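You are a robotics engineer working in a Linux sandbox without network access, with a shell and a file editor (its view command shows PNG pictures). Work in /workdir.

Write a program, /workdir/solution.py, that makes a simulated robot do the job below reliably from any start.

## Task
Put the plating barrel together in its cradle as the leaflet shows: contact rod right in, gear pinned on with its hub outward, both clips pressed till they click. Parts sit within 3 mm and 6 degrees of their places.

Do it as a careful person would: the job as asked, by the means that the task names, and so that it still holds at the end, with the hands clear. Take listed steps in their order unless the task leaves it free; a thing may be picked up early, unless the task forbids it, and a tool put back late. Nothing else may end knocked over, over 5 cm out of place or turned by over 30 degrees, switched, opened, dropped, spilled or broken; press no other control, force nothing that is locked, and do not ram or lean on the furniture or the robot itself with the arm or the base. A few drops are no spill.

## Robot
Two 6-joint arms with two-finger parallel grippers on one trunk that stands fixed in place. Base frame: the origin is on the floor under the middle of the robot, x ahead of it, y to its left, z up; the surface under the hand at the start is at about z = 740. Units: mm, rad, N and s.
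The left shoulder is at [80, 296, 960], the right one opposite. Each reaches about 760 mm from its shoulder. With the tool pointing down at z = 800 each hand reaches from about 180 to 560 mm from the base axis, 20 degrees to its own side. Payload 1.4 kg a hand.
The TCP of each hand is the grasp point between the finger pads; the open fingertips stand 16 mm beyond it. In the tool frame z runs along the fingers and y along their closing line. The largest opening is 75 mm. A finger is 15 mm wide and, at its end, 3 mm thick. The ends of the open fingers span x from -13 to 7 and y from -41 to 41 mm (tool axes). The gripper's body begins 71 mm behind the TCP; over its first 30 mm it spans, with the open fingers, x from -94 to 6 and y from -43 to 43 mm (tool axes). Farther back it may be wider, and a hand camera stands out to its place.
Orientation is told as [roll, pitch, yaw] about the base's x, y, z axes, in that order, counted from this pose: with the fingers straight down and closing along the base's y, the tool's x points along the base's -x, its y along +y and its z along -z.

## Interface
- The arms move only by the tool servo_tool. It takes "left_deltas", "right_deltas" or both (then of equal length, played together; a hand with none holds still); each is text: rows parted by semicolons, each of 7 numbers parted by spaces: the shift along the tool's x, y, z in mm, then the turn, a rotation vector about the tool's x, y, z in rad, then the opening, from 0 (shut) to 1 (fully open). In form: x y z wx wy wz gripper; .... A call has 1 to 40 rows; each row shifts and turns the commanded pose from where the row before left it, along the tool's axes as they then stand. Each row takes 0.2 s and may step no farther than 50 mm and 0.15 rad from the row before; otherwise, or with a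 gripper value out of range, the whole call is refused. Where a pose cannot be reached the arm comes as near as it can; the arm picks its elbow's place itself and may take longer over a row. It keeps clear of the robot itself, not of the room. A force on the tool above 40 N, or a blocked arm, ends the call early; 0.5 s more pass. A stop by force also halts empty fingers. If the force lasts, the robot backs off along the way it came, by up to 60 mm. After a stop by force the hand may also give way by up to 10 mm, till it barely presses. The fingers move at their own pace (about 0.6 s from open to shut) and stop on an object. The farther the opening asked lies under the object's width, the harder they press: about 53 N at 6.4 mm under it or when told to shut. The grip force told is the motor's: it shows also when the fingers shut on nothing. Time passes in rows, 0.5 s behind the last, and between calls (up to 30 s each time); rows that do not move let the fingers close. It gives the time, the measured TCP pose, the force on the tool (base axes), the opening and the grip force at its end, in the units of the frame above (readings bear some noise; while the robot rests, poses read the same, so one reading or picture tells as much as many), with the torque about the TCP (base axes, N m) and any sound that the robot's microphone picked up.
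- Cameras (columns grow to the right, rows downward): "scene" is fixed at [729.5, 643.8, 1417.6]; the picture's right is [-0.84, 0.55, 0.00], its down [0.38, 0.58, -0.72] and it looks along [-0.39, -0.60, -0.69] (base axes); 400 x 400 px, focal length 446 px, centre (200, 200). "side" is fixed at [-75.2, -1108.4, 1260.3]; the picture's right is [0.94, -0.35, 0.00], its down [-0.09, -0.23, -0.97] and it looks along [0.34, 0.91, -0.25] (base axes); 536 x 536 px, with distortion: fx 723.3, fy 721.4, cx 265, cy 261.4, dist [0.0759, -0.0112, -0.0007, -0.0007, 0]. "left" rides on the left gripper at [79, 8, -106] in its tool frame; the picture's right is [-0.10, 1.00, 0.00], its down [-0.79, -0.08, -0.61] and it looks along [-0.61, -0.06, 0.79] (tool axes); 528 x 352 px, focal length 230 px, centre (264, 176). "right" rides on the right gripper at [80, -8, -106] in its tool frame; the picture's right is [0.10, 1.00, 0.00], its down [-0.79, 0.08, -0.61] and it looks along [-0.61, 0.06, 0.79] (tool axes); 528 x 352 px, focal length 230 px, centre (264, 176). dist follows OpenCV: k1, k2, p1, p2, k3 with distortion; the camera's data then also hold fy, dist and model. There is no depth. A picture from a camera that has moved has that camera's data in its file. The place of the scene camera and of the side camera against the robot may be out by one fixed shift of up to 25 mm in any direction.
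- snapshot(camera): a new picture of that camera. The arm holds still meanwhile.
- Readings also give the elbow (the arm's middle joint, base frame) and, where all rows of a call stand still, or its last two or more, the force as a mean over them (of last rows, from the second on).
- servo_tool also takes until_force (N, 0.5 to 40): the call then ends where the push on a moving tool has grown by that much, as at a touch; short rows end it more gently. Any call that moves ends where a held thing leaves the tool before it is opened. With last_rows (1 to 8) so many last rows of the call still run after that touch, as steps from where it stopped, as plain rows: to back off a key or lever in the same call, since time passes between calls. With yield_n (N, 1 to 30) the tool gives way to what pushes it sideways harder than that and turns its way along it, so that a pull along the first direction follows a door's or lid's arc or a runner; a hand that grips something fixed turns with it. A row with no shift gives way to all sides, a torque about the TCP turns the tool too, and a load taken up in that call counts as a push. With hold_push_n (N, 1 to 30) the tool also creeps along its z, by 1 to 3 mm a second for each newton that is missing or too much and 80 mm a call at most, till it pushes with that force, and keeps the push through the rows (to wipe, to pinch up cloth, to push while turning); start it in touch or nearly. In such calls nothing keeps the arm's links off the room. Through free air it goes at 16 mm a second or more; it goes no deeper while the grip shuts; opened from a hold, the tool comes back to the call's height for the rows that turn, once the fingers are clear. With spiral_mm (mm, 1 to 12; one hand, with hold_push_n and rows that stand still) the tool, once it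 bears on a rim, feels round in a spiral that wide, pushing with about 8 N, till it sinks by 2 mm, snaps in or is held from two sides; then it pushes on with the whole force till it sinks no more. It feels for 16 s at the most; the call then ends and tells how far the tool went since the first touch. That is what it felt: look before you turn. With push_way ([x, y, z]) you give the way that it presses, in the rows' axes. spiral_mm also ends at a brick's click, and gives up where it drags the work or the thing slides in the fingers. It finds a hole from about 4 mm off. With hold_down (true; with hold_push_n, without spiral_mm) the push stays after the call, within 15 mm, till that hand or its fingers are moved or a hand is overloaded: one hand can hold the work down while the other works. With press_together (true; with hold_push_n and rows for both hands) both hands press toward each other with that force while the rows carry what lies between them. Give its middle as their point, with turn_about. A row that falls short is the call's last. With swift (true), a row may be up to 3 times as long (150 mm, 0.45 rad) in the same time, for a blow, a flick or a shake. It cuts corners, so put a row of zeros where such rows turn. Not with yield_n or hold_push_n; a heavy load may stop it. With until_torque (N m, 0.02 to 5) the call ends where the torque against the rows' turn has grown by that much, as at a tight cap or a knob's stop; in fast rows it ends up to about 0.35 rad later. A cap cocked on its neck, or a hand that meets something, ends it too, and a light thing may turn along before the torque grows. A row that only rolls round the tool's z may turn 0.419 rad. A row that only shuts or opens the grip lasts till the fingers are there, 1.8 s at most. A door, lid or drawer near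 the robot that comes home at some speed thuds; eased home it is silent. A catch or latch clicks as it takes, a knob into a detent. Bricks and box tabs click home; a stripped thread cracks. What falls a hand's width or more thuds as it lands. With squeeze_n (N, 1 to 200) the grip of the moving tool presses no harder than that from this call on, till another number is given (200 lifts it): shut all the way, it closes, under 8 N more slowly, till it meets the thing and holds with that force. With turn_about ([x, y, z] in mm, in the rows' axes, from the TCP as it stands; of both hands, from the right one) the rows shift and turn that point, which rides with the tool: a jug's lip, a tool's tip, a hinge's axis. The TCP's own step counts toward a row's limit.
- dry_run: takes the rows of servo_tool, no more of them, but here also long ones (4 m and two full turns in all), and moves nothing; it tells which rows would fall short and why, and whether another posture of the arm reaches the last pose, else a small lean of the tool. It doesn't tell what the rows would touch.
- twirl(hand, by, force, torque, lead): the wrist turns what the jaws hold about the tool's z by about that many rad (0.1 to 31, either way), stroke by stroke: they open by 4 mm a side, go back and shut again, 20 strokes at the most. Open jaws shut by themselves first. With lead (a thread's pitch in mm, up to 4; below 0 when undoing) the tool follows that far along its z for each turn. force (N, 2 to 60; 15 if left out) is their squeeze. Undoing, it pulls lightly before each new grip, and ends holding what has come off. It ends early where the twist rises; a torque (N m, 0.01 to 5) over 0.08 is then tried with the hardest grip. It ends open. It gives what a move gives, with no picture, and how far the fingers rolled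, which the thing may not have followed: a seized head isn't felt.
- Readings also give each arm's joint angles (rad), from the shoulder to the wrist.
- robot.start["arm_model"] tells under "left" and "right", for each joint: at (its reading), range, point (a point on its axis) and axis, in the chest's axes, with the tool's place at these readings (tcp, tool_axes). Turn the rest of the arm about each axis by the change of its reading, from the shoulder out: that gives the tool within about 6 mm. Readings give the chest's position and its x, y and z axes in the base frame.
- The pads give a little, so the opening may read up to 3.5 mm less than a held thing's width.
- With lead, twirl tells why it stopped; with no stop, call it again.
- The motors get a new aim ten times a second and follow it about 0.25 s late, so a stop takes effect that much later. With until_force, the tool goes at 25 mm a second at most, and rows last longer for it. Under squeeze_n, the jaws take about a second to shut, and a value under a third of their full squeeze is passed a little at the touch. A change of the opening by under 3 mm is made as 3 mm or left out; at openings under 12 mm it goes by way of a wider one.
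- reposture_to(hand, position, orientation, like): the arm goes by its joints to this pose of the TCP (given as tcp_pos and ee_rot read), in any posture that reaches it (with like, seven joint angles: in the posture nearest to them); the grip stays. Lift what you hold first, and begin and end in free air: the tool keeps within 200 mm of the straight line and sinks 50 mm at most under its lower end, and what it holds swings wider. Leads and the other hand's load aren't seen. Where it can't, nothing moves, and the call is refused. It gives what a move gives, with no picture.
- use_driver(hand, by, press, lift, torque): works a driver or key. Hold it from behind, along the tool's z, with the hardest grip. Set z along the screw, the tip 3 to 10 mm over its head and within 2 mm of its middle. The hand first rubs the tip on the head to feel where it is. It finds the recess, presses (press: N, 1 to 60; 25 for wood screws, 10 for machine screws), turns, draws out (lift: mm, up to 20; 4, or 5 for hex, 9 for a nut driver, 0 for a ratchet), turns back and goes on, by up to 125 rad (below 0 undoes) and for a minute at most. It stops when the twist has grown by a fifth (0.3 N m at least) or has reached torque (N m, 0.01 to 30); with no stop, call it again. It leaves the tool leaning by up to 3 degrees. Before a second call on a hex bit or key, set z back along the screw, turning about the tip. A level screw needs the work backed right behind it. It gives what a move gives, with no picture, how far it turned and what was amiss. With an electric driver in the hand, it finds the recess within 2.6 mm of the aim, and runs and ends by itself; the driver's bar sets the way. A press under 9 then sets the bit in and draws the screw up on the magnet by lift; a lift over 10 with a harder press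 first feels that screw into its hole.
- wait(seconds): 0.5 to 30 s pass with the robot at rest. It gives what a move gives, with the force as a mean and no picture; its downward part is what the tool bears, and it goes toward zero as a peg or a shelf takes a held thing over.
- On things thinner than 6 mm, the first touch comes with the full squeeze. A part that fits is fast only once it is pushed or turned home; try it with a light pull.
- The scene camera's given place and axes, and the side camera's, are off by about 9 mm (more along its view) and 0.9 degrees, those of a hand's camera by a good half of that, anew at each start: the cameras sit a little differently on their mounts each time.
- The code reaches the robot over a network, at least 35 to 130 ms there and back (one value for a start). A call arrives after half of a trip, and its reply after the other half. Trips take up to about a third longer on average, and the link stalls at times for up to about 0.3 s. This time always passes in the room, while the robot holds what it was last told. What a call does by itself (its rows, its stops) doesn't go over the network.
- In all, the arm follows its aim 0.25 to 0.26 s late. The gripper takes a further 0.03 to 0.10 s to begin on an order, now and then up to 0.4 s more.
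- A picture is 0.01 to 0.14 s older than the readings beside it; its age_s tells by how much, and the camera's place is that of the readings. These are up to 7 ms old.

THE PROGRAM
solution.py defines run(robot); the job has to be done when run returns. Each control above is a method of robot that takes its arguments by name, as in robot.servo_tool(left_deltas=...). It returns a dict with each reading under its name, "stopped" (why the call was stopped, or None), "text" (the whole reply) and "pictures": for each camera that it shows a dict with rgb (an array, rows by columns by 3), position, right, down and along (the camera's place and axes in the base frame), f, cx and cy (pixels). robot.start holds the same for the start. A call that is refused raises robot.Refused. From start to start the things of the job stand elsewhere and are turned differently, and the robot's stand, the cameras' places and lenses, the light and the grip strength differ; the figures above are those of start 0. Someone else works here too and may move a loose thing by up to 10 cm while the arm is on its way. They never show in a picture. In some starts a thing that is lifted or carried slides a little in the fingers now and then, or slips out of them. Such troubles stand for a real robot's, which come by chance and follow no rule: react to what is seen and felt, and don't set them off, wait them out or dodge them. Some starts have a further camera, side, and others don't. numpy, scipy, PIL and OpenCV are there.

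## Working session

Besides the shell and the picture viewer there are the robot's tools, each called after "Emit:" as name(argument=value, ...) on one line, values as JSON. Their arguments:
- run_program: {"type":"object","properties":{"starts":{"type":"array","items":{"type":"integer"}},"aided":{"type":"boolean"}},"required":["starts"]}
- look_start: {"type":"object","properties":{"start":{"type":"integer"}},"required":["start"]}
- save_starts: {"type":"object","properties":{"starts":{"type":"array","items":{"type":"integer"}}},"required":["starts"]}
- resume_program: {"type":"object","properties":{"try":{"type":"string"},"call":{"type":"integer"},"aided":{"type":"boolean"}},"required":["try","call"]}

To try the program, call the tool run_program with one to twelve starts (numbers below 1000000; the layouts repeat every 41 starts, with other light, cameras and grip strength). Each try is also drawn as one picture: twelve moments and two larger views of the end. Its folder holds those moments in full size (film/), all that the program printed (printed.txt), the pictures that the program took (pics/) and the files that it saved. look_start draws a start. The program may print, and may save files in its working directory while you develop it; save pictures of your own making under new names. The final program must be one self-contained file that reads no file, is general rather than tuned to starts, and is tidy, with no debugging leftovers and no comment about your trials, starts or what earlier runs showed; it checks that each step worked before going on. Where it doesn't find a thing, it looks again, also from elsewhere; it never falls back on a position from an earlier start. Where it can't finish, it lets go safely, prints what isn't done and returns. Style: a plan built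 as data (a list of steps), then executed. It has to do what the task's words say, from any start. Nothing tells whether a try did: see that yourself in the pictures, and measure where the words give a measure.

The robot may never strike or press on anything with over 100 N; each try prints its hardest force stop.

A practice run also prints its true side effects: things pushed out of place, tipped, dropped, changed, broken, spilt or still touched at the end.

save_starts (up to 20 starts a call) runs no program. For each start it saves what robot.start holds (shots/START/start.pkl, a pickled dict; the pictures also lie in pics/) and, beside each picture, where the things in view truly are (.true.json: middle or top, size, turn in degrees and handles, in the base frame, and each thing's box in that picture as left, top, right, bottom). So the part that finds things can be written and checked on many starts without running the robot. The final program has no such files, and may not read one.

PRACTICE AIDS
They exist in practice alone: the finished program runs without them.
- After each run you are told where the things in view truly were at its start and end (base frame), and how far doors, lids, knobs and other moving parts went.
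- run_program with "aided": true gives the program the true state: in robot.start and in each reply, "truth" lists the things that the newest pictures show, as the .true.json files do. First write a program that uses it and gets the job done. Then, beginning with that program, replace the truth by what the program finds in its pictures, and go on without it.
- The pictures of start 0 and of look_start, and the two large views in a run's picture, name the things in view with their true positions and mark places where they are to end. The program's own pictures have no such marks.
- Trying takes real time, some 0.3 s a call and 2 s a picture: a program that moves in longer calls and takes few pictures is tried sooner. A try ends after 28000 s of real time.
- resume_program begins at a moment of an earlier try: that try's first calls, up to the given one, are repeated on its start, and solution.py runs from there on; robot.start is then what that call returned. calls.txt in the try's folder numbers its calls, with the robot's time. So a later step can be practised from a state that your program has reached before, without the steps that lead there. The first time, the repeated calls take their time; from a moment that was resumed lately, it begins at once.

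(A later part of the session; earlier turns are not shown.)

View /workdir/v/m.png

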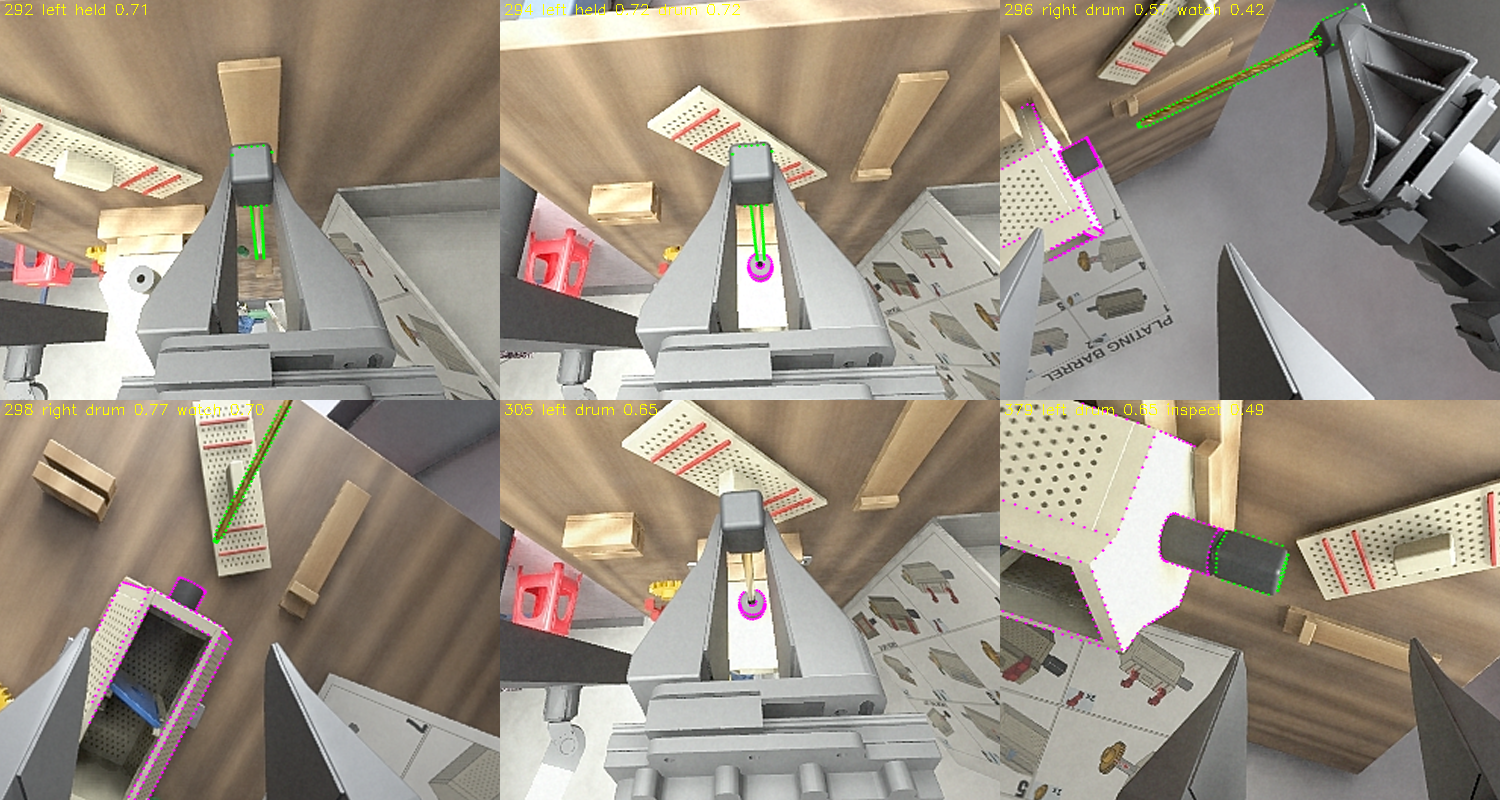

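```bash
cd /workdir; wc -l src/*.py; cat src/a_geometry.py src/c_arms.py
```

```text
  174 src/a_geometry.py
  244 src/b_vision.py
  107 src/c_arms.py
  139 src/d_shapes.py
  145 src/d_things.py
  155 src/e_motion.py
  135 src/f_sight.py
  276 src/g_look.py
  110 src/h_plan.py
  113 src/i_handle.py
  237 src/j_assemble.py
 1835 total
import itertools
from dataclasses import dataclass

import cv2
import numpy as np
from scipy.optimize import least_squares
from scipy.spatial import ConvexHull
from scipy.spatial.transform import Rotation

HANDS = ("left", "right")
DEG = np.pi / 180
EX, EY, EZ = np.eye(3)


# ---------------------------------------------------------------- geometry

def unit(v):
    v = np.asarray(v, float)
    return v / (np.linalg.norm(v, axis=-1, keepdims=True) + 1e-12)


def shift(x, y=None, z=None):
    p = np.asarray(x, float) if y is None else np.stack(np.broadcast_arrays(x, y, z), -1)
    M = np.tile(np.eye(4), p.shape[:-1] + (1, 1))
    M[..., :3, 3] = p
    return M


def spin(axis, angle):
    """The turn about axis 0, 1 or 2; like most helpers here it also takes whole arrays."""
    M = np.tile(np.eye(4), np.shape(angle) + (1, 1))
    i, j = (axis + 1) % 3, (axis + 2) % 3
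    M[..., i, i] = M[..., j, j] = np.cos(angle)
    M[..., j, i] = np.sin(angle)
    M[..., i, j] = -M[..., j, i]
    return M


def frame(axes, origin):
    M = shift(origin)
    M[..., :3, :3] = Rotation.from_matrix(axes).as_matrix()
    return M


def twist(x):
    x = np.asarray(x, float)
    M = shift(x[..., :3])
    M[..., :3, :3] = Rotation.from_rotvec(x[..., 3:]).as_matrix()
    return M


def untwist(M):
    return np.concatenate([M[..., :3, 3], Rotation.from_matrix(M[..., :3, :3]).as_rotvec()], -1)


def inv(M):
    out = np.zeros_like(M)
    out[..., :3, :3] = np.swapaxes(M[..., :3, :3], -1, -2)
    out[..., :3, 3:] = -out[..., :3, :3] @ M[..., :3, 3:]
    out[..., 3, 3] = 1
    return out


def put(M, points):
    return np.asarray(points, float) @ np.swapaxes(M[..., :3, :3], -1, -2) + (
        M[..., None, :3, 3] if M.ndim > 2 else M[:3, 3])


def gap(A, B):
    """Distance and angle between two poses."""
    chord = np.linalg.norm(A[..., :3, :3] - B[..., :3, :3], axis=(-1, -2))
    return np.linalg.norm(A[..., :3, 3] - B[..., :3, 3], axis=-1), 2 * np.arcsin(np.minimum(1, chord / np.sqrt(8)))


def between(A, B, steps):
    return A @ twist(np.outer(np.arange(1, steps + 1) / steps, untwist(inv(A) @ B)))


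def combos(*values):
    return [np.ravel(g) for g in np.meshgrid(*values, indexing="ij")]


def circle(centre, axis, radius, n):
    axis = unit(axis)
    u = unit(np.cross(axis, EZ if abs(axis[2]) < 0.9 else EX))
    t = np.arange(n) * 2 * np.pi / n
    return centre + radius * (np.outer(np.cos(t), u) + np.outer(np.sin(t), np.cross(axis, u)))


def corners(x, y, z):
    return np.array(list(itertools.product(x, y, z)), float)


def faces(points):
    planes = ConvexHull(points).equations
    return planes[np.unique(np.round(planes, 3), axis=0, return_index=True)[1]]


def bound(points):
    """The middle and the radius of a ball around the points."""
    middle = (points.min(0) + points.max(0)) / 2
    return np.r_[middle, np.linalg.norm(points - middle, axis=1).max()]


def sure(*deviations):
    return np.diag(1 / np.array(deviations, float) ** 2)


def turned(information, M):
    """What is known of a pose in an outer frame, told in the frame M."""
    R = np.kron(np.eye(2), M[:3, :3])
    R[:3, 3:] = np.cross(M[:3, 3], M[:3, :3].T).T
    return R.T @ information @ R


def about(point, M):
    """The move M, carried out about a point."""
    return shift(point) @ M @ shift(-np.asarray(point, float))


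def spread_out(points, n):
    """n of the points, far from each other."""
    chosen, far = [], np.linalg.norm(points - points.mean(0), axis=1)
    for _ in range(n):
        chosen.append(points[far.argmax()])
        near = np.linalg.norm(points - chosen[-1], axis=1)
        far = near if len(chosen) == 1 else np.minimum(far, near)
    return np.array(chosen)


HERE = np.eye(4)
DOWN = spin(1, np.pi)


# ---------------------------------------------------------------- arm kinematics
# A posture: the shoulder's yaw, three pitches (shoulder, elbow, wrist), the wrist's side swing and its roll.

LOW = np.array([-2.55, -1.536, -1.536, -3.107, -1.536, -2.06])
HIGH = np.array([2.55, 2.059, 1.483, -0.035, 1.536, 2.06])
LINKS = shift([(0, 0, 0), (20, 0, 0), (0, 0, 264), (245, 0, 60), (0, 0, -74), (0, 0, 0)])
AXES = (2, 1, 1, 1, 0, 2)
FLANGE = DOWN @ shift(44, 0, 166.3)


def chain(base, posture):
    """The frames of the six joints and of the tool."""
    frames = [base]
    for k in range(6):
        frames.append(frames[-1] @ LINKS[k] @ spin(AXES[k], posture[..., k]))
    return frames[1:] + [frames[-1] @ FLANGE]


def solve(base, tool):
    """The posture for a tool pose, and by how many radians it stays inside the joints' ranges."""
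    wrist = inv(base) @ tool @ inv(FLANGE)
    x, y, z = np.moveaxis(wrist[..., :3, 3], -1, 0)
    yaw = np.arctan2(y, x)
    R = spin(2, -yaw) @ wrist
    pitch = np.arctan2(R[..., 0, 2], R[..., 2, 2])
    swing = -np.arcsin(np.clip(R[..., 1, 2], -1, 1))
    roll = np.arctan2(R[..., 1, 0], R[..., 1, 1])
    out, up = np.hypot(x, y) - 20 + 74 * np.sin(pitch), z + 74 * np.cos(pitch)
    upper, fore = 264, np.hypot(245, 60)
    cosine = (out ** 2 + up ** 2 - upper ** 2 - fore ** 2) / (2 * upper * fore)
    bend = np.arccos(np.clip(cosine, -1, 1))
    shoulder = np.arctan2(out, up) - np.arctan2(fore * np.sin(bend), upper + fore * np.cos(bend))
    elbow = bend - np.arctan2(245, 60)
    posture = np.stack([yaw, shoulder, elbow, pitch - shoulder - elbow, swing, roll], -1)
    room = np.minimum(posture - LOW, HIGH - posture).min(-1)
    return posture, np.minimum(room, bend - 0.25)


def read_pose(reply, hand):
    return frame(Rotation.from_euler("xyz", reply[hand + "_ee_rot"]).as_matrix(), reply[hand + "_tcp_pos"]) @ DOWN
# ---------------------------------------------------------------- the arms' bodies and their errors

def finger_points():
    """Points on one finger (y counts outward from its pad), each with the room it is given."""
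    rows = []
    for z, back, thick, room in ((18, -8, 2.4, 0), (12, -13, 3.3, 0), (5, -19, 4.4, 0.5), (-3, -27, 5.5, 1),
                                 (-12, -35, 6.7, 1.5), (-22, -43, 11, 2.5), (-32, -53, 15.5, 3.5),
                                 (-44, -66, 21, 5), (-56, -84, 25, 6)):
        xs = np.linspace(6, back, 2 + int((6 - back) / (10 + 2 * room)))
        rows += [(x + 1.4, y, z - 1.8, room) for x in xs for y in (room, thick)]
    return np.array(rows)


FINGER = finger_points()
PALM = np.array([(x, y, -84, 19) for x in (-80, -56, -32, -8) for y in (-29, 0, 29)]
                + [(x, y, z, 6.6) for x in (-91, 3) for y in (-40, 0, 40) for z in (-71, -98)]
                + [(-44, 0, z, 36) for z in (-115, -140, -170, -195)] + [(-82, 0, -108, 17)]
                + [(87, y, -117, 20) for y in (-7, 7)] + [(x, 0, -119, 15.5) for x in (8, 32, 56)], float)
LIMBS = {1: [(0, 0, z, 55) for z in (110, 160, 210, 264)],
         2: [(x, 0, 60, 48) for x in (0, 50, 100, 150, 200, 245)],
         3: [(0, 0, -30, 48), (62, 0, -74, 46)]}


def hand_balls(width):
    return np.vstack([PALM] + [FINGER * [1, s, 1, 1] + [0, s * width / 2, 0, 0] for s in (1, -1)])


def gravity_loads(base, posture):
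    """About how far the arm's own weight bends each joint, or takes up its play, from -1 to 1."""
    frames = chain(base, posture)
    torques = np.zeros(np.shape(posture))
    for link, middle, weight in ((1, (0, 0, 150), 12), (2, (130, 0, 50), 10), (3, (20, 0, -60), 7), (5, (0, 0, -60), 8)):
        at = frames[link][..., :3, :3] @ np.array(middle, float) + frames[link][..., :3, 3]
        for k in range(1, link + 1):
            moment = np.cross(at - frames[k][..., :3, 3], [0, 0, -weight])
            torques[..., k] += (moment * frames[k][..., :3, AXES[k]]).sum(-1) / 1000
    return np.tanh(torques / [1, 20, 12, 0.3, 0.2, 1])


class Arm:
    """One arm: what it reads, what it was told, and where that truly puts its tool."""

    DOUBT = np.array([5, 3, 3, 0.005, 0.012, 0.003] + [0.04] * 6 + [1e-5, 0.02, 0.02, 0.005, 0.006, 1e-5])

    def __init__(self, hand, start):
        self.hand = hand
        self.side = 1 if hand == "left" else -1
        axis = np.add(start["chest position"], start["arm_model"][hand]["point"][0])
        self.base = shift(axis[0], axis[1], start["chest position"][2])
        self.errors = np.zeros(18)
        self.mount = nominal_mount(self.side)
        self.cast = np.array([0.03, 0.15])
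        self.trim = np.zeros(6)
        self.opening = 75.0
        self.thing = self.held = self.gripped = None
        self.way_out = None
        self.read(start)
        self.told = self.posture
        self.park = np.array([0.45 * self.side, -0.35, -0.1, -0.95, 0, 0])

    def read(self, reply):
        self.posture = solve(self.base, read_pose(reply, self.hand))[0]
        self.width = reply[self.hand + "_gripper_width"]
        self.force = np.array(reply.get(self.hand + "_mean force", reply[self.hand + "_force"]))

    @property
    def load(self):
        """Balls that fill what the hand holds, in the tool's frame."""
        if self.thing:
            return np.c_[put(self.held, self.thing.kind.balls[:, :3]), self.thing.kind.balls[:, 3]]

    def frames(self, posture, errors=None):
        """The true frames; the errors are those of the stand, of the joints' zeros and of the joints' give."""
        e = self.errors if errors is None else errors
        return chain(self.base @ twist(e[:6]), posture + e[6:12] + e[12:] * gravity_loads(self.base, posture))

    def tool(self):
        return self.frames(self.posture)[-1]

    def reach(self, tool):
        """The readings at which the tool truly has this pose, and their room to the joints' ends."""
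        e = self.errors
        true, room = solve(self.base @ twist(e[:6]), tool)
        posture = true - e[6:12]
        posture = posture - e[12:] * gravity_loads(self.base, posture)
        return posture, np.minimum(room, np.minimum(posture - LOW, HIGH - posture).min(-1))

    def balls(self, posture, width, load=None):
        """Balls that fill the arm, the hand and its load: middles and radii."""
        frames = self.frames(posture)
        groups = [(frames[k], np.array(rows, float)) for k, rows in LIMBS.items()]
        groups.append((frames[-1], np.vstack([hand_balls(width)] + ([] if load is None else [load]))))
        return (np.concatenate([put(M, rows[:, :3]) for M, rows in groups], -2),
                np.concatenate([rows[:, 3] for _, rows in groups]))


def clearance(middles, radii, obstacles, enough=60.0):
    """The least distance of each set of balls from obstacles: (shape, pose, growth) each."""
    points, radii = middles.reshape(-1, 3), np.broadcast_to(radii, middles.shape[:-1]).ravel()
    least = np.full(len(points), enough)
    for shape, pose, grow in obstacles:
        ball = bound(np.vstack(shape.hulls))
        near = np.flatnonzero(np.linalg.norm(points - put(pose, ball[:3]), axis=1) - radii < ball[3] + enough)
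        local = put(inv(pose), points[near]).T
        distance = np.min([(planes[:, :3] @ local + planes[:, 3:]).max(0) for planes in shape.solids], 0)
        least[near] = np.minimum(least[near], distance - radii[near] - grow)
    return least.reshape(middles.shape[:-1]).min(-1)
```

```bash
cd /workdir; cat src/d_shapes.py src/d_things.py src/e_motion.py
```

```text
# ---------------------------------------------------------------- the shapes of the hand and of the parts

def gripper_shape(side, width):
    """The fingers' edges as the hand's own camera sees them, and the solids that block its sight."""
    shape = Shape(2.5)

    def on(finger, points):
        points = np.array(points, float) * [1, finger, 1] + [0, finger * width / 2, 0]
        return put(twist([1.4, 0, -1.8, 0.0073, -0.0037, 0]), points) * [1, side, 1]

    for finger in (-1, 1):
        shape.path(on(finger, [(5.1, 2.4, 15.8), (6, 6.7, -12), (6.2, 20.1, -44.5)]))
        shape.path(on(finger, [(0, 0.4, 18), (-7.9, 0.6, 18.4), (-19.3, 0.4, 4.9), (-50.2, 2.4, -29.7)]))
        waist = list(corners((6, -34.5), (0.3, 6.7), (-12,)))
        shape.solid(on(finger, waist + list(corners((6, -8), (0, 2.4), (18,)))))
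        shape.solid(on(finger, waist + [(6, 25, -53), (-60, 2, -40)] + list(corners((6, -80), (3, 24), (-61,)))))
    shape.solid(on(1, corners((6.4, -45), (-36, 25), (-61.5, -74))))
    shape.solid(corners((0.7, -87), (-45, 45), (-70, -100)))
    shape.solid(corners((-8, -80), (-36, 36), (-100, -260)))
    for finger, line in ((-1, [(3.7, 26.2, -53.3), (6.1, 24, -60.2)]), (-1, [(3, 24.3, -60.8), (-40, 24.3, -60.7)]),
                         (1, [(4.5, 23.3, -52), (4.1, 23.5, -67)]), (1, [(-3.3, 24.6, -68.1), (-38.7, 24.6, -68.2)]),
                         (1, [(6.3, -30, -63.1), (6.5, -11, -63.3)]), (1, [(2.4, -36.1, -63.7), (1.8, -35.7, -70.4)])):
        shape.path(on(finger, line))
    shape.path(on(1, [(-1.7, -20.3 - width / 2, -69.1), (-1.5, 0.7 - width / 2, -69.4)]))
    return shape


def nominal_mount(side):
    right, along = np.array([-0.0973 * side, 0.9953, 0]), np.array([-0.609, -0.0595 * side, 0.791])
    return frame(np.c_[right, np.cross(along, right), along], (79.5, 7.7 * side, -106.4))


def drum_shape():
    """Origin on the axis, in the middle of the body; the bush points along y."""
    shape = Shape(4.0)
    section = [(-23.1, -40), (23.1, -40), (46.2, 0), (25, 36.7), (25, 52), (-25, 52), (-25, 36.7), (-46.2, 0)]
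    for s in (-1, 1):
        flank = [(21, -40), (23.1, -40), (46.2, 0), (25, 36.7), (21, 36.7)]
        shape.solid([(s * x, y, z) for x, z in flank for y in (-73, 73)])
        shape.solid([(x, s * y, z) for x, z in section if z < 50 for y in (65, 73)])
        shape.box((s * 21, s * 25), (-73, 73), (30, 52), 0)
        shape.box((-25, 25), (s * 65, s * 73), (30, 52), 0)
    shape.box((-23, 23), (-73, 73), (-40, -37), 0)
    ends = [np.array([(x, y, z) for x, z in section]) for y in (-73, 73)]
    for end in ends:
        shape.path(end, shut=True)
    for k, edge in enumerate(zip(*ends)):
        shape.path(edge, 0.3 if k in (3, 6) else 1)
    shape.path([(-21, -65, 52), (21, -65, 52), (21, 65, 52), (-21, 65, 52)], shut=True)
    shape.step = 2.5
    shape.round((0, 73, 0), (0, 95, 0), (11, 11))
    shape.ring((0, 95, 0), EY, 3.5)
    shape.round((0, -73, 0), (0, -85, 0), (11, 11), (0, 0.5), 0.5)
    shape.box((-6, 6), (-119, -85), (-6, 6))
    shape.ring((0, -111.5, 6), EZ, 2.5)
    shape.box((-48, 48), (-84, 84), (-68, -42), 0)
    for y in (-1, 1):
        shape.box((-30, 30), (y * 74, y * 84), (-45, -26), 0)
        for x in (-1, 1):
            shape.box((x * 24, x * 46), (y * 40, y * 64), (-45, -16), 0)
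    return shape


def baffle_shape():
    """Origin in the middle of the hole."""
    shape = Shape(3.0)
    shape.box((-20.2, 20.2), (-1.7, 1.7), (-40.4, 40.4))
    for y in (-1.7, 1.7):
        shape.ring((0, y, 0), EY, 6.45)
    return shape


def rod_shape():
    """Origin where the shaft leaves the head; the head points along y."""
    shape = Shape(3.0)
    shape.round((0, 0, 0), (0, -131, 0), (3, 3), (0.5, 0), 0.7)
    shape.round((0, -131, 0), (0, -137, 0), (3, 1.2), (0, 1))
    shape.soft_box((-9, 9), (0, 30), (-9, 9), 2.2, 2)
    return shape


def gear_shape():
    """Origin in the middle of the flat face; the hub points along z."""
    shape = Shape(2.0)
    shape.round((0, 0, 0), (0, 0, 7.9), (28, 28), (0, 0), 0)
    shape.round((0, 0, 8), (0, 0, 18), (13, 13), (0.5, 1))
    for z in (0, 18):
        shape.path([(-6.4, -6.4, z), (6.4, -6.4, z), (6.4, 6.4, z), (-6.4, 6.4, z)], 2, True)
    for z, weight in ((8, 0.5), (0, 0.25)):
        tooth = [(25, -1.9, z), (29, -0.87, z), (29, 0.87, z), (25, 1.9, z)]
        shape.path(put(spin(2, np.arange(28) * np.pi / 14), tooth).reshape(-1, 3), weight, True)
    return shape


def pin_shape():
    """Origin where the shank leaves the head; the head points along z."""
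    shape = Shape(1.5)
    shape.round((0, 0, 0), (0, 0, 19), (6.4, 6.4))
    shape.round((0, 0, 0), (0, 0, -19.3), (1.6, 1.6), (0, 0), 0.6)
    shape.round((0, 0, -19.3), (0, 0, -22.3), (1.6, 0.6), (0, 0.5), 0.6)
    return shape


def door_shape():
    """Origin in the middle of the plate's underside."""
    shape = Shape(4.0)
    shape.box((-24.9, 24.9), (-72.3, 72.3), (0.3, 3.8))
    shape.box((-5.6, 5.6), (-14.9, 14.9), (3.8, 19.4), 0.5)
    shape.box((-20, 20), (-64, 64), (-6, 0.3), 0.3)
    for y in (-56.1, -37, 37, 56.1):
        shape.box((-21.5, 21.5), (y - 1.4, y + 1.4), (3.8, 5.9), 0.5)
    return shape


def clip_shape():
    """Origin in the middle of the bridge's underside."""
    shape = Shape(2.0)
    shape.box((-28.3, 28.3), (-6.9, 6.9), (0, 3.5))
    shape.box((-7.9, 7.9), (-6.8, 6.8), (3.5, 17.4))
    leg = [(28.7, 0), (28.7, -13.4), (27.1, -13.4), (25.3, -9.9), (25.3, 0)]
    for s in (-1, 1):
        shape.prism(*([(s * x, y, z) for x, z in leg] for y in (-6.9, 6.9)))
    return shape


def blocks(*boxes):
    shape = Shape(4.0)
    for box in boxes:
        shape.box(*box, 0)
    return shape


def leaflet_shape():
    """Origin on the table, in the middle of the lower edge; the board leans back along x."""
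    shape = Shape(8.0)
    face = [(0, -210, 2), (0, 210, 2), (185, 210, 265), (185, -210, 265)]
    shape.path(face, shut=True)
    shape.solid(face + list(corners((0, 200), (-210, 210), (0,))) + [(200, y, 265) for y in (-210, 210)])
    return shape


# ---------------------------------------------------------------- the parts and the plan

TABLE = 740.0
DRUM, LEAFLET = drum_shape(), leaflet_shape()
JIG = blocks(((84, 116), (-216, -184), (-68, -41)), ((-74, 74), (-13, 13), (-68, -60)))  # pin stand, cradle's lugs
PAD_SPOTS = ((-2, 4), (-1, 8), (2, 11), (-3, 11), (3, 13.5), (-3, 13.5), (6, 15.5))


@dataclass(eq=False)
class Pinch:
    """A way to take a part between the pads, told in the part's frame."""

    point: tuple
    closing: np.ndarray
    way: np.ndarray        # where the fingers point when the hand is upright
    width: float
    leans: tuple = (12,)   # the best leans of the hand toward its camera's side, in degrees
    cost: float = 0.0
    short: float = 0.0     # how far before the seat the fingers have to let go; infinite if it won't do for seating


class Kind:
    """A kind of part.

    paint: for each tint, the solids that show it; it is sought by the first. turns: the turns that leave it as it is.
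    rests: how it can lie on the table, the usual way first. holder: what it stands in when it rests that way.
    twins: moves after which it looks much the same, but isn't.
    tip: the point that enters first. heel: (point, opening) where fingertips can push it home.
    """

    def __init__(self, name, shape, paint, turns, rests, pinches, tip, heel, holder=None, twins=()):
        self.name, self.shape, self.tints, self.turns, self.rests = name, shape, list(paint), turns, rests
        self.tip, self.heel, self.holder, self.twins = np.array(tip, float), heel, holder, twins
        draw = np.random.default_rng(0).dirichlet
        inside = [draw([0.6 / len(hull) ** 0.5] * len(hull), 300) @ hull for hull in shape.hulls]
        self.size = np.ptp(np.vstack(shape.hulls), axis=0).max()
        self.middle = (np.vstack(shape.hulls).min(0) + np.vstack(shape.hulls).max(0)) / 2
        marks = [spread_out(np.vstack([0.85 * inside[k] + 0.15 * shape.hulls[k].mean(0) for k in solids]), 30 // len(paint))
                 for solids in paint.values()]
        self.marks, self.anchor = np.vstack(marks), marks[0].mean(0)
        self.balls = np.c_[spread_out(np.vstack(shape.hulls + inside), 40), np.full(40, 2.0)]
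        rows = []
        for pinch, sign, lean, (x, z) in itertools.product(pinches, (1, -1), range(-84, 85, 6), PAD_SPOTS):
            upright = frame(np.c_[np.cross(sign * pinch.closing, pinch.way), sign * pinch.closing, pinch.way], pinch.point)
            leaning = min(1.5, *(abs(lean - best) / 25 + 0.3 * rank for rank, best in enumerate(pinch.leans)))
            rows.append((upright @ spin(1, -lean * DEG) @ shift(-x, 0, -z), pinch.width, pinch.short,
                         pinch.cost + leaning + z / 10 + abs(x - lean / 12) / 30 + (z > 15)))
        grips, widths, shorts, costs = map(np.array, zip(*rows))
        balls = np.array([hand_balls(width + 1.5) for width in widths])
        near = [(shape, HERE, 0)] + [(holder, HERE, 2)] * bool(holder)
        free = clearance(put(grips, balls[..., :3]), balls[..., 3], near) > 0.1
        self.grips, self.widths, self.shorts, self.costs = grips[free], widths[free], shorts[free], costs[free]


def turns_about(axis, n):
    return spin(axis, np.arange(n) * 2 * np.pi / n)


BAFFLE = Kind(
    "baffle", baffle_shape(), {"blue": [0]}, turns_about(2, 2),
    rests=[shift(0, 0, 45.5), shift(0, 0, 2) @ spin(0, 90 * DEG)],
    pinches=[Pinch((0, 0, 33), EY, -EZ, 3.5), Pinch((0, 0, 33), EY, -EZ, 3.5, (36,), cost=0.6, short=16),
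             Pinch((0, 0, 35), EX, -EZ, 41, cost=0.9, short=24)],
    tip=(0, 0, -40.4), heel=((0, 0, 40.4), 0),
    holder=blocks(((-27, 27), (3, 16), (-45.5, -17)), ((-27, 27), (-16, -3), (-45.5, -17))))
ROD = Kind(
    "contact rod", rod_shape(), {"yellow": [0], "grey": [2]}, turns_about(1, 4),
    rests=[shift(0, 0, 15), shift(0, 0, 9) @ spin(0, 3 * DEG)],
    pinches=[Pinch((0, 16, 1.5), EX, -EZ, 18, (30,))] + [
        Pinch((0, -20, 0), roll[:3, 0], -roll[:3, 2], 6, (24,), cost=0.8, short=42)
        for roll in spin(1, np.array([-36, -26, -14, 14, 26, 36]) * DEG)],
    tip=(0, -137, 0), heel=((0, 30, 0), 0),
    holder=blocks(((-13, 13), (-113, 27), (-15, -9)), ((-13, 13), (-96, -86), (-9, -3))))
GEAR = Kind(
    "gear", gear_shape(), {"yellow": [0, 1]}, turns_about(2, 4),
    rests=[HERE, shift(0, 0, 18) @ spin(0, np.pi)],
    pinches=[Pinch((0, 0, 14), turn[:3, 0], -EZ, 26, (40, -33)) for turn in turns_about(2, 24)[:12]],
    tip=(0, 0, 0), heel=((0, 0, 18), 16), twins=turns_about(2, 28)[1:7])
PIN = Kind(
    "pin", pin_shape(), {"green": [0]}, turns_about(2, 24),
    rests=[shift(0, 0, 6.4) @ spin(1, 90 * DEG)],
    pinches=[Pinch((0, 0, 11), EY, EX, 13, (33,)), Pinch((0, 0, -1.6), EZ, EX, 41.3, cost=0.5, short=np.inf)] + [
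        Pinch((0, 0, 10), spin(0, skew * DEG)[:3, 1], EX, width, cost=cost, short=np.inf)
        for skew, width, cost in ((20, 19, 0.6), (-20, 19, 0.6), (40, 23, 0.9), (-40, 23, 0.9))] + [
        Pinch((0, 0, -1), spin(0, skew * DEG)[:3, 1], EX, 42, cost=1.2, short=np.inf) for skew in (68, -68)],
    tip=(0, 0, -22.3), heel=((0, 0, 19), 0), twins=[about((0, 0, 9.5), spin(0, np.pi))])
DOOR = Kind(
    "door", door_shape(), {"cream": [0]}, turns_about(2, 2),
    rests=[shift(0, 0, 6), shift(0, 0, 16.5) @ spin(1, 140 * DEG)],
    pinches=[Pinch((0, 0, 13), EX, -EZ, 12), Pinch((0, 0, 13), EY, -EZ, 30, cost=0.4)] + [
        Pinch((0, y, 2), EX, -EZ, 50, cost=0.8, short=np.inf) for y in (-48, 48)],
    tip=(0, 0, -6), heel=((0, 0, 20), 0))
CLIP = Kind(
    "clip", clip_shape(), {"red": [0, 1, 2, 3]}, turns_about(2, 2),
    rests=[shift(0, 0, 13.4), shift(0, 0, 7) @ spin(0, 90 * DEG), shift(0, 0, 17.5) @ spin(0, np.pi)],
    pinches=[Pinch((0, 0, 11), EX, -EZ, 16), Pinch((0, 0, 11), EY, -EZ, 14, cost=0.3)],
    tip=(0, 0, -13.4), heel=((0, 0, 17.5), 0))
KINDS = (GEAR, BAFFLE, DOOR, ROD, PIN, CLIP)


@dataclass(eq=False)
class Step:
    """One part to be put in. Seat and way are told in the drum's frame, depths back from the seat."""

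    name: str
    kind: Kind
    seat: np.ndarray
    way: np.ndarray
    entry: float           # the depth at which the tip meets the mouth
    view: tuple            # from where its depth is seen best, to either side
    push: float = 4.0      # how far the command may run ahead of the part at the seat
    askew: float = 0.0     # the turn with which it passes the mouth more easily
    clicks: bool = False
    watched: bool = False  # its own hand's camera does not see well how it is held


PLAN = [
    Step("baffle into its slot", BAFFLE, shift(0, 0, 3.5), -EZ, 88.9, (0, 0.6, 0.8), askew=28 * DEG, watched=True),
    Step("contact rod right in", ROD, shift(0, 95, 0), -EY, 137, (0.6, 0.1, 0.8), push=7, watched=True),
    Step("gear onto the shaft, hub outward", GEAR, shift(0, -85, 0) @ spin(0, 90 * DEG), EY, 34, (0.5, 0.35, 0.8), push=6),
    Step("pin through the shaft", PIN, shift(0, -111.5, 6), -EZ, 22.3, (0.65, 0.45, 0.6), push=3),
    Step("door onto the collar", DOOR, shift(0, 0, 52), -EZ, 6, (0.75, 0.2, 0.6), push=3),
    Step("clip at the gear's end", CLIP, shift(0, -46.6, 56), -EZ, 13.4, (0.6, 0.55, 0.6), push=12, clicks=True),
    Step("clip at the rod's end", CLIP, shift(0, 46.6, 56), -EZ, 13.4, (0.6, 0.55, 0.6), push=12, clicks=True),
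]


@dataclass(eq=False)
class Thing:
    """One part in the room, as it was last seen."""

    kind: Kind
    pose: np.ndarray = None
    trust: float = 0.0
    state: str = "loose"   # or "held", or "placed"
    sight: object = None
    moved: bool = False
    upset: bool = False    # it may no longer rest in the usual way
    detours: int = 0

    @property
    def middle(self):
        return put(self.pose, self.kind.middle)


# ---------------------------------------------------------------- moving

class Trouble(Exception):
    """A move or a step did not come off."""


def ease(n):
    """Fractions of a way, for n rows that start and end softly."""
    t = np.arange(1, n + 1) / n
    return t * t * (3 - 2 * t)


def thread(stations, fractions):
    """Postures along a way of straight pieces in joint space."""
    stations = np.array(stations)
    lengths = np.linalg.norm(np.diff(stations, axis=0) * [3, 3, 2.5, 1.5, 1.3, 1], axis=1) + 1e-9
    ends = np.r_[0, np.cumsum(lengths)]
    return np.stack([np.interp(fractions * ends[-1], ends, column) for column in stations.T], -1)


class Mover:
    """Moves the arms between the obstacles that are known."""

    def __init__(self, robot):
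        self.robot = robot
        self.arms = {hand: Arm(hand, robot.start) for hand in HANDS}
        self.random = np.random.default_rng(0)
        self.things = [Thing(step.kind) for step in PLAN]
        self.fixtures = {"robot": (blocks(((-70, 175), (-440, 440), (790, 850)), ((-110, 10), (-60, 60), (790, 1700))), HERE)}
        self.heard = ""

    def other(self, arm):
        return self.arms["right" if arm.hand == "left" else "left"]

    def obstacles(self, but=()):
        fixed = [(shape, pose, 0) for name, (shape, pose) in self.fixtures.items() if name not in but]
        return fixed + [(thing.kind.shape, thing.pose, 3 * (thing.state == "loose")) for thing in self.things
                        if thing.pose is not None and thing.state != "held" and thing not in but]

    def room(self, arm, postures, width, load=None, but=(), alone=False):
        """How far the arm stays from everything. Only the fingers and their load may come down to the table."""
        middles, radii = arm.balls(postures, width, load)
        least = clearance(middles, radii, self.obstacles(but))
        if "table" not in but:
            least = np.minimum(least, (middles[..., 2] - radii - TABLE - 8 * (radii > 6.5)).min(-1))
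        if not alone:
            other = self.other(arm)
            centres, sizes = other.balls(other.posture, other.opening, other.load)
            for k in np.flatnonzero((sizes > 15) | (np.arange(len(sizes)) % 9 == 0)):
                distance = np.linalg.norm(middles - centres[k], axis=-1) - radii
                least = np.minimum(least, distance.min(-1) - max(sizes[k], 20))
        return least

    def send(self, arm, postures, **options):
        """Command these postures, one a row."""
        for first in range(0, len(postures), 40):
            some = postures[first:first + 40]
            poses = chain(arm.base, np.vstack([arm.told, some]))[-1]
            rows = np.c_[untwist(inv(poses[:-1]) @ poses[1:]), np.full(len(some), arm.opening / 75)]
            text = ";".join(" ".join(f"{value:.6f}" for value in row) for row in rows)
            try:
                reply = self.robot.servo_tool(**{arm.hand + "_deltas": text}, **options)
            except self.robot.Refused as refusal:
                raise Trouble(f"the {arm.hand} arm refused a move ({refusal})") from refusal
            for each in self.arms.values():
                each.read(reply)
            self.heard += reply["text"]
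            if reply["stopped"] or "out of reach" in reply["text"]:
                arm.told, arm.trim = arm.posture, np.zeros(6)
                raise Trouble(f"the {arm.hand} arm stopped short ({reply['stopped'] or 'out of reach'})")
            arm.told = some[-1]

    def follow(self, arm, postures, rest=2):
        told = np.vstack([arm.told, np.clip(postures + arm.trim, LOW + 0.01, HIGH - 0.01)])
        poses = chain(arm.base, told)[-1]
        far, turn = gap(poses[:-1], poses[1:])
        pieces = np.ceil(np.maximum(far / 44, turn / 0.135) + 1e-9).astype(int)
        rows = [a + (b - a) * (k + 1) / n for a, b, n in zip(told, told[1:], pieces) for k in range(n)]
        self.send(arm, np.array(rows + rows[-1:] * rest))

    def glide(self, arm, tool, pace=10.0, rest=1):
        """Take the tool straight to a pose, by about pace mm a row."""
        start = arm.frames(arm.told - arm.trim)[-1]
        far, turn = gap(start, tool)
        way = start @ twist(np.outer(ease(2 + int(max(far, turn * 250) / pace)), untwist(inv(start) @ tool)))
        postures, reach = arm.reach(way)
        if reach.min() < 0.012:
            raise Trouble(f"the {arm.hand} arm cannot reach there")
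        self.follow(arm, postures, rest)

    def correct(self, arm, tool, point, free=np.zeros(3)):
        """Trim the command by what the readings miss of a pose, above all at a point of the tool; gives that miss."""
        now = arm.tool()
        miss = put(tool, point) - put(now, point)
        miss -= free * (miss @ free)
        turn = untwist(inv(now) @ tool) * [0, 0, 0, 0.4, 0.4, 0.4]
        wanted = shift(0.7 * miss) @ now @ about(point, twist(turn))
        arm.trim = np.clip(arm.trim + arm.reach(wanted)[0] - arm.posture, -0.04, 0.04)
        return np.linalg.norm(miss)

    def aim(self, arm, tool, point=np.zeros(3), within=0.8, tries=4):
        """Glide to a pose and work off the joints' lag."""
        self.glide(arm, tool)
        for _ in range(tries):
            if np.linalg.norm(put(tool, point) - put(arm.tool(), point)) < within:
                break
            self.correct(arm, tool, point)
            self.glide(arm, tool, rest=0)

    def route(self, arm, goal, margin):
        """A way to a posture that keeps the margin wherever its two ends allow."""
        def room(postures):
            return self.room(arm, postures, max(arm.opening, arm.width), arm.load)

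        ends = np.array([arm.posture, goal])
        tools = arm.frames(ends)[-1]
        at_ends = np.minimum(room(ends), margin) - 2
        lifted = []
        for end, tool in zip(ends, tools):
            postures, reach = arm.reach(shift(0, 0, np.arange(0, 200, 30)) @ tool)
            lifted.append([end] + [p for p, r in zip(postures[1:], reach[1:]) if r > 0.05])
        for attempt in range(400):
            if attempt < 7:
                via = [some[min(attempt, len(some) - 1)] for some in lifted]
            else:
                first, last = (some[self.random.integers(len(some))] for some in lifted)
                high = [p + self.random.normal(size=6) * min(0.5, 0.004 * attempt) for p in (first, last)]
                for posture, tuck in zip(high, self.random.uniform(0, min(1, attempt / 60), 2)):
                    posture[1:4] += tuck * (np.array([-0.2, 0.0, -0.8]) - posture[1:4])
                via = [first, *np.clip(high, LOW + 0.08, HIGH - 0.08), last]
            way = [ends[0], *via, goal]
            postures = thread(way, np.linspace(0, 1, 70))
            distance, turn = gap(arm.frames(postures)[-1][:, None], tools)
            allowed = (at_ends + 0.12 * np.maximum(distance, 100 * turn)).min(1).clip(max=margin)
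            allowed = np.minimum(allowed, allowed * (1 if attempt < 200 else 0.6))
            if (postures[:, 2] > -1.25).all() and (room(postures) >= allowed - 0.5).all():
                return way
        raise Trouble(f"no free way for the {arm.hand} arm")

    def travel(self, arm, goal, margin=22.0):
        way = self.route(arm, goal, margin)
        poses = chain(arm.base, thread(way, np.linspace(0, 1, 41)))[-1]
        far, turn = gap(poses[:-1], poses[1:])
        arm.trim = np.zeros(6)
        self.follow(arm, thread(way, ease(3 + int(np.maximum(far / 32, turn / 0.11).sum()))))

    def park(self, arm):
        if np.abs(arm.posture - arm.park).max() > 0.1:
            self.travel(arm, arm.park)

    def grip(self, arm, opening, **options):
        arm.opening = float(np.clip(opening, 0, 75))
        self.send(arm, np.array([arm.told] * 2), **options)
```

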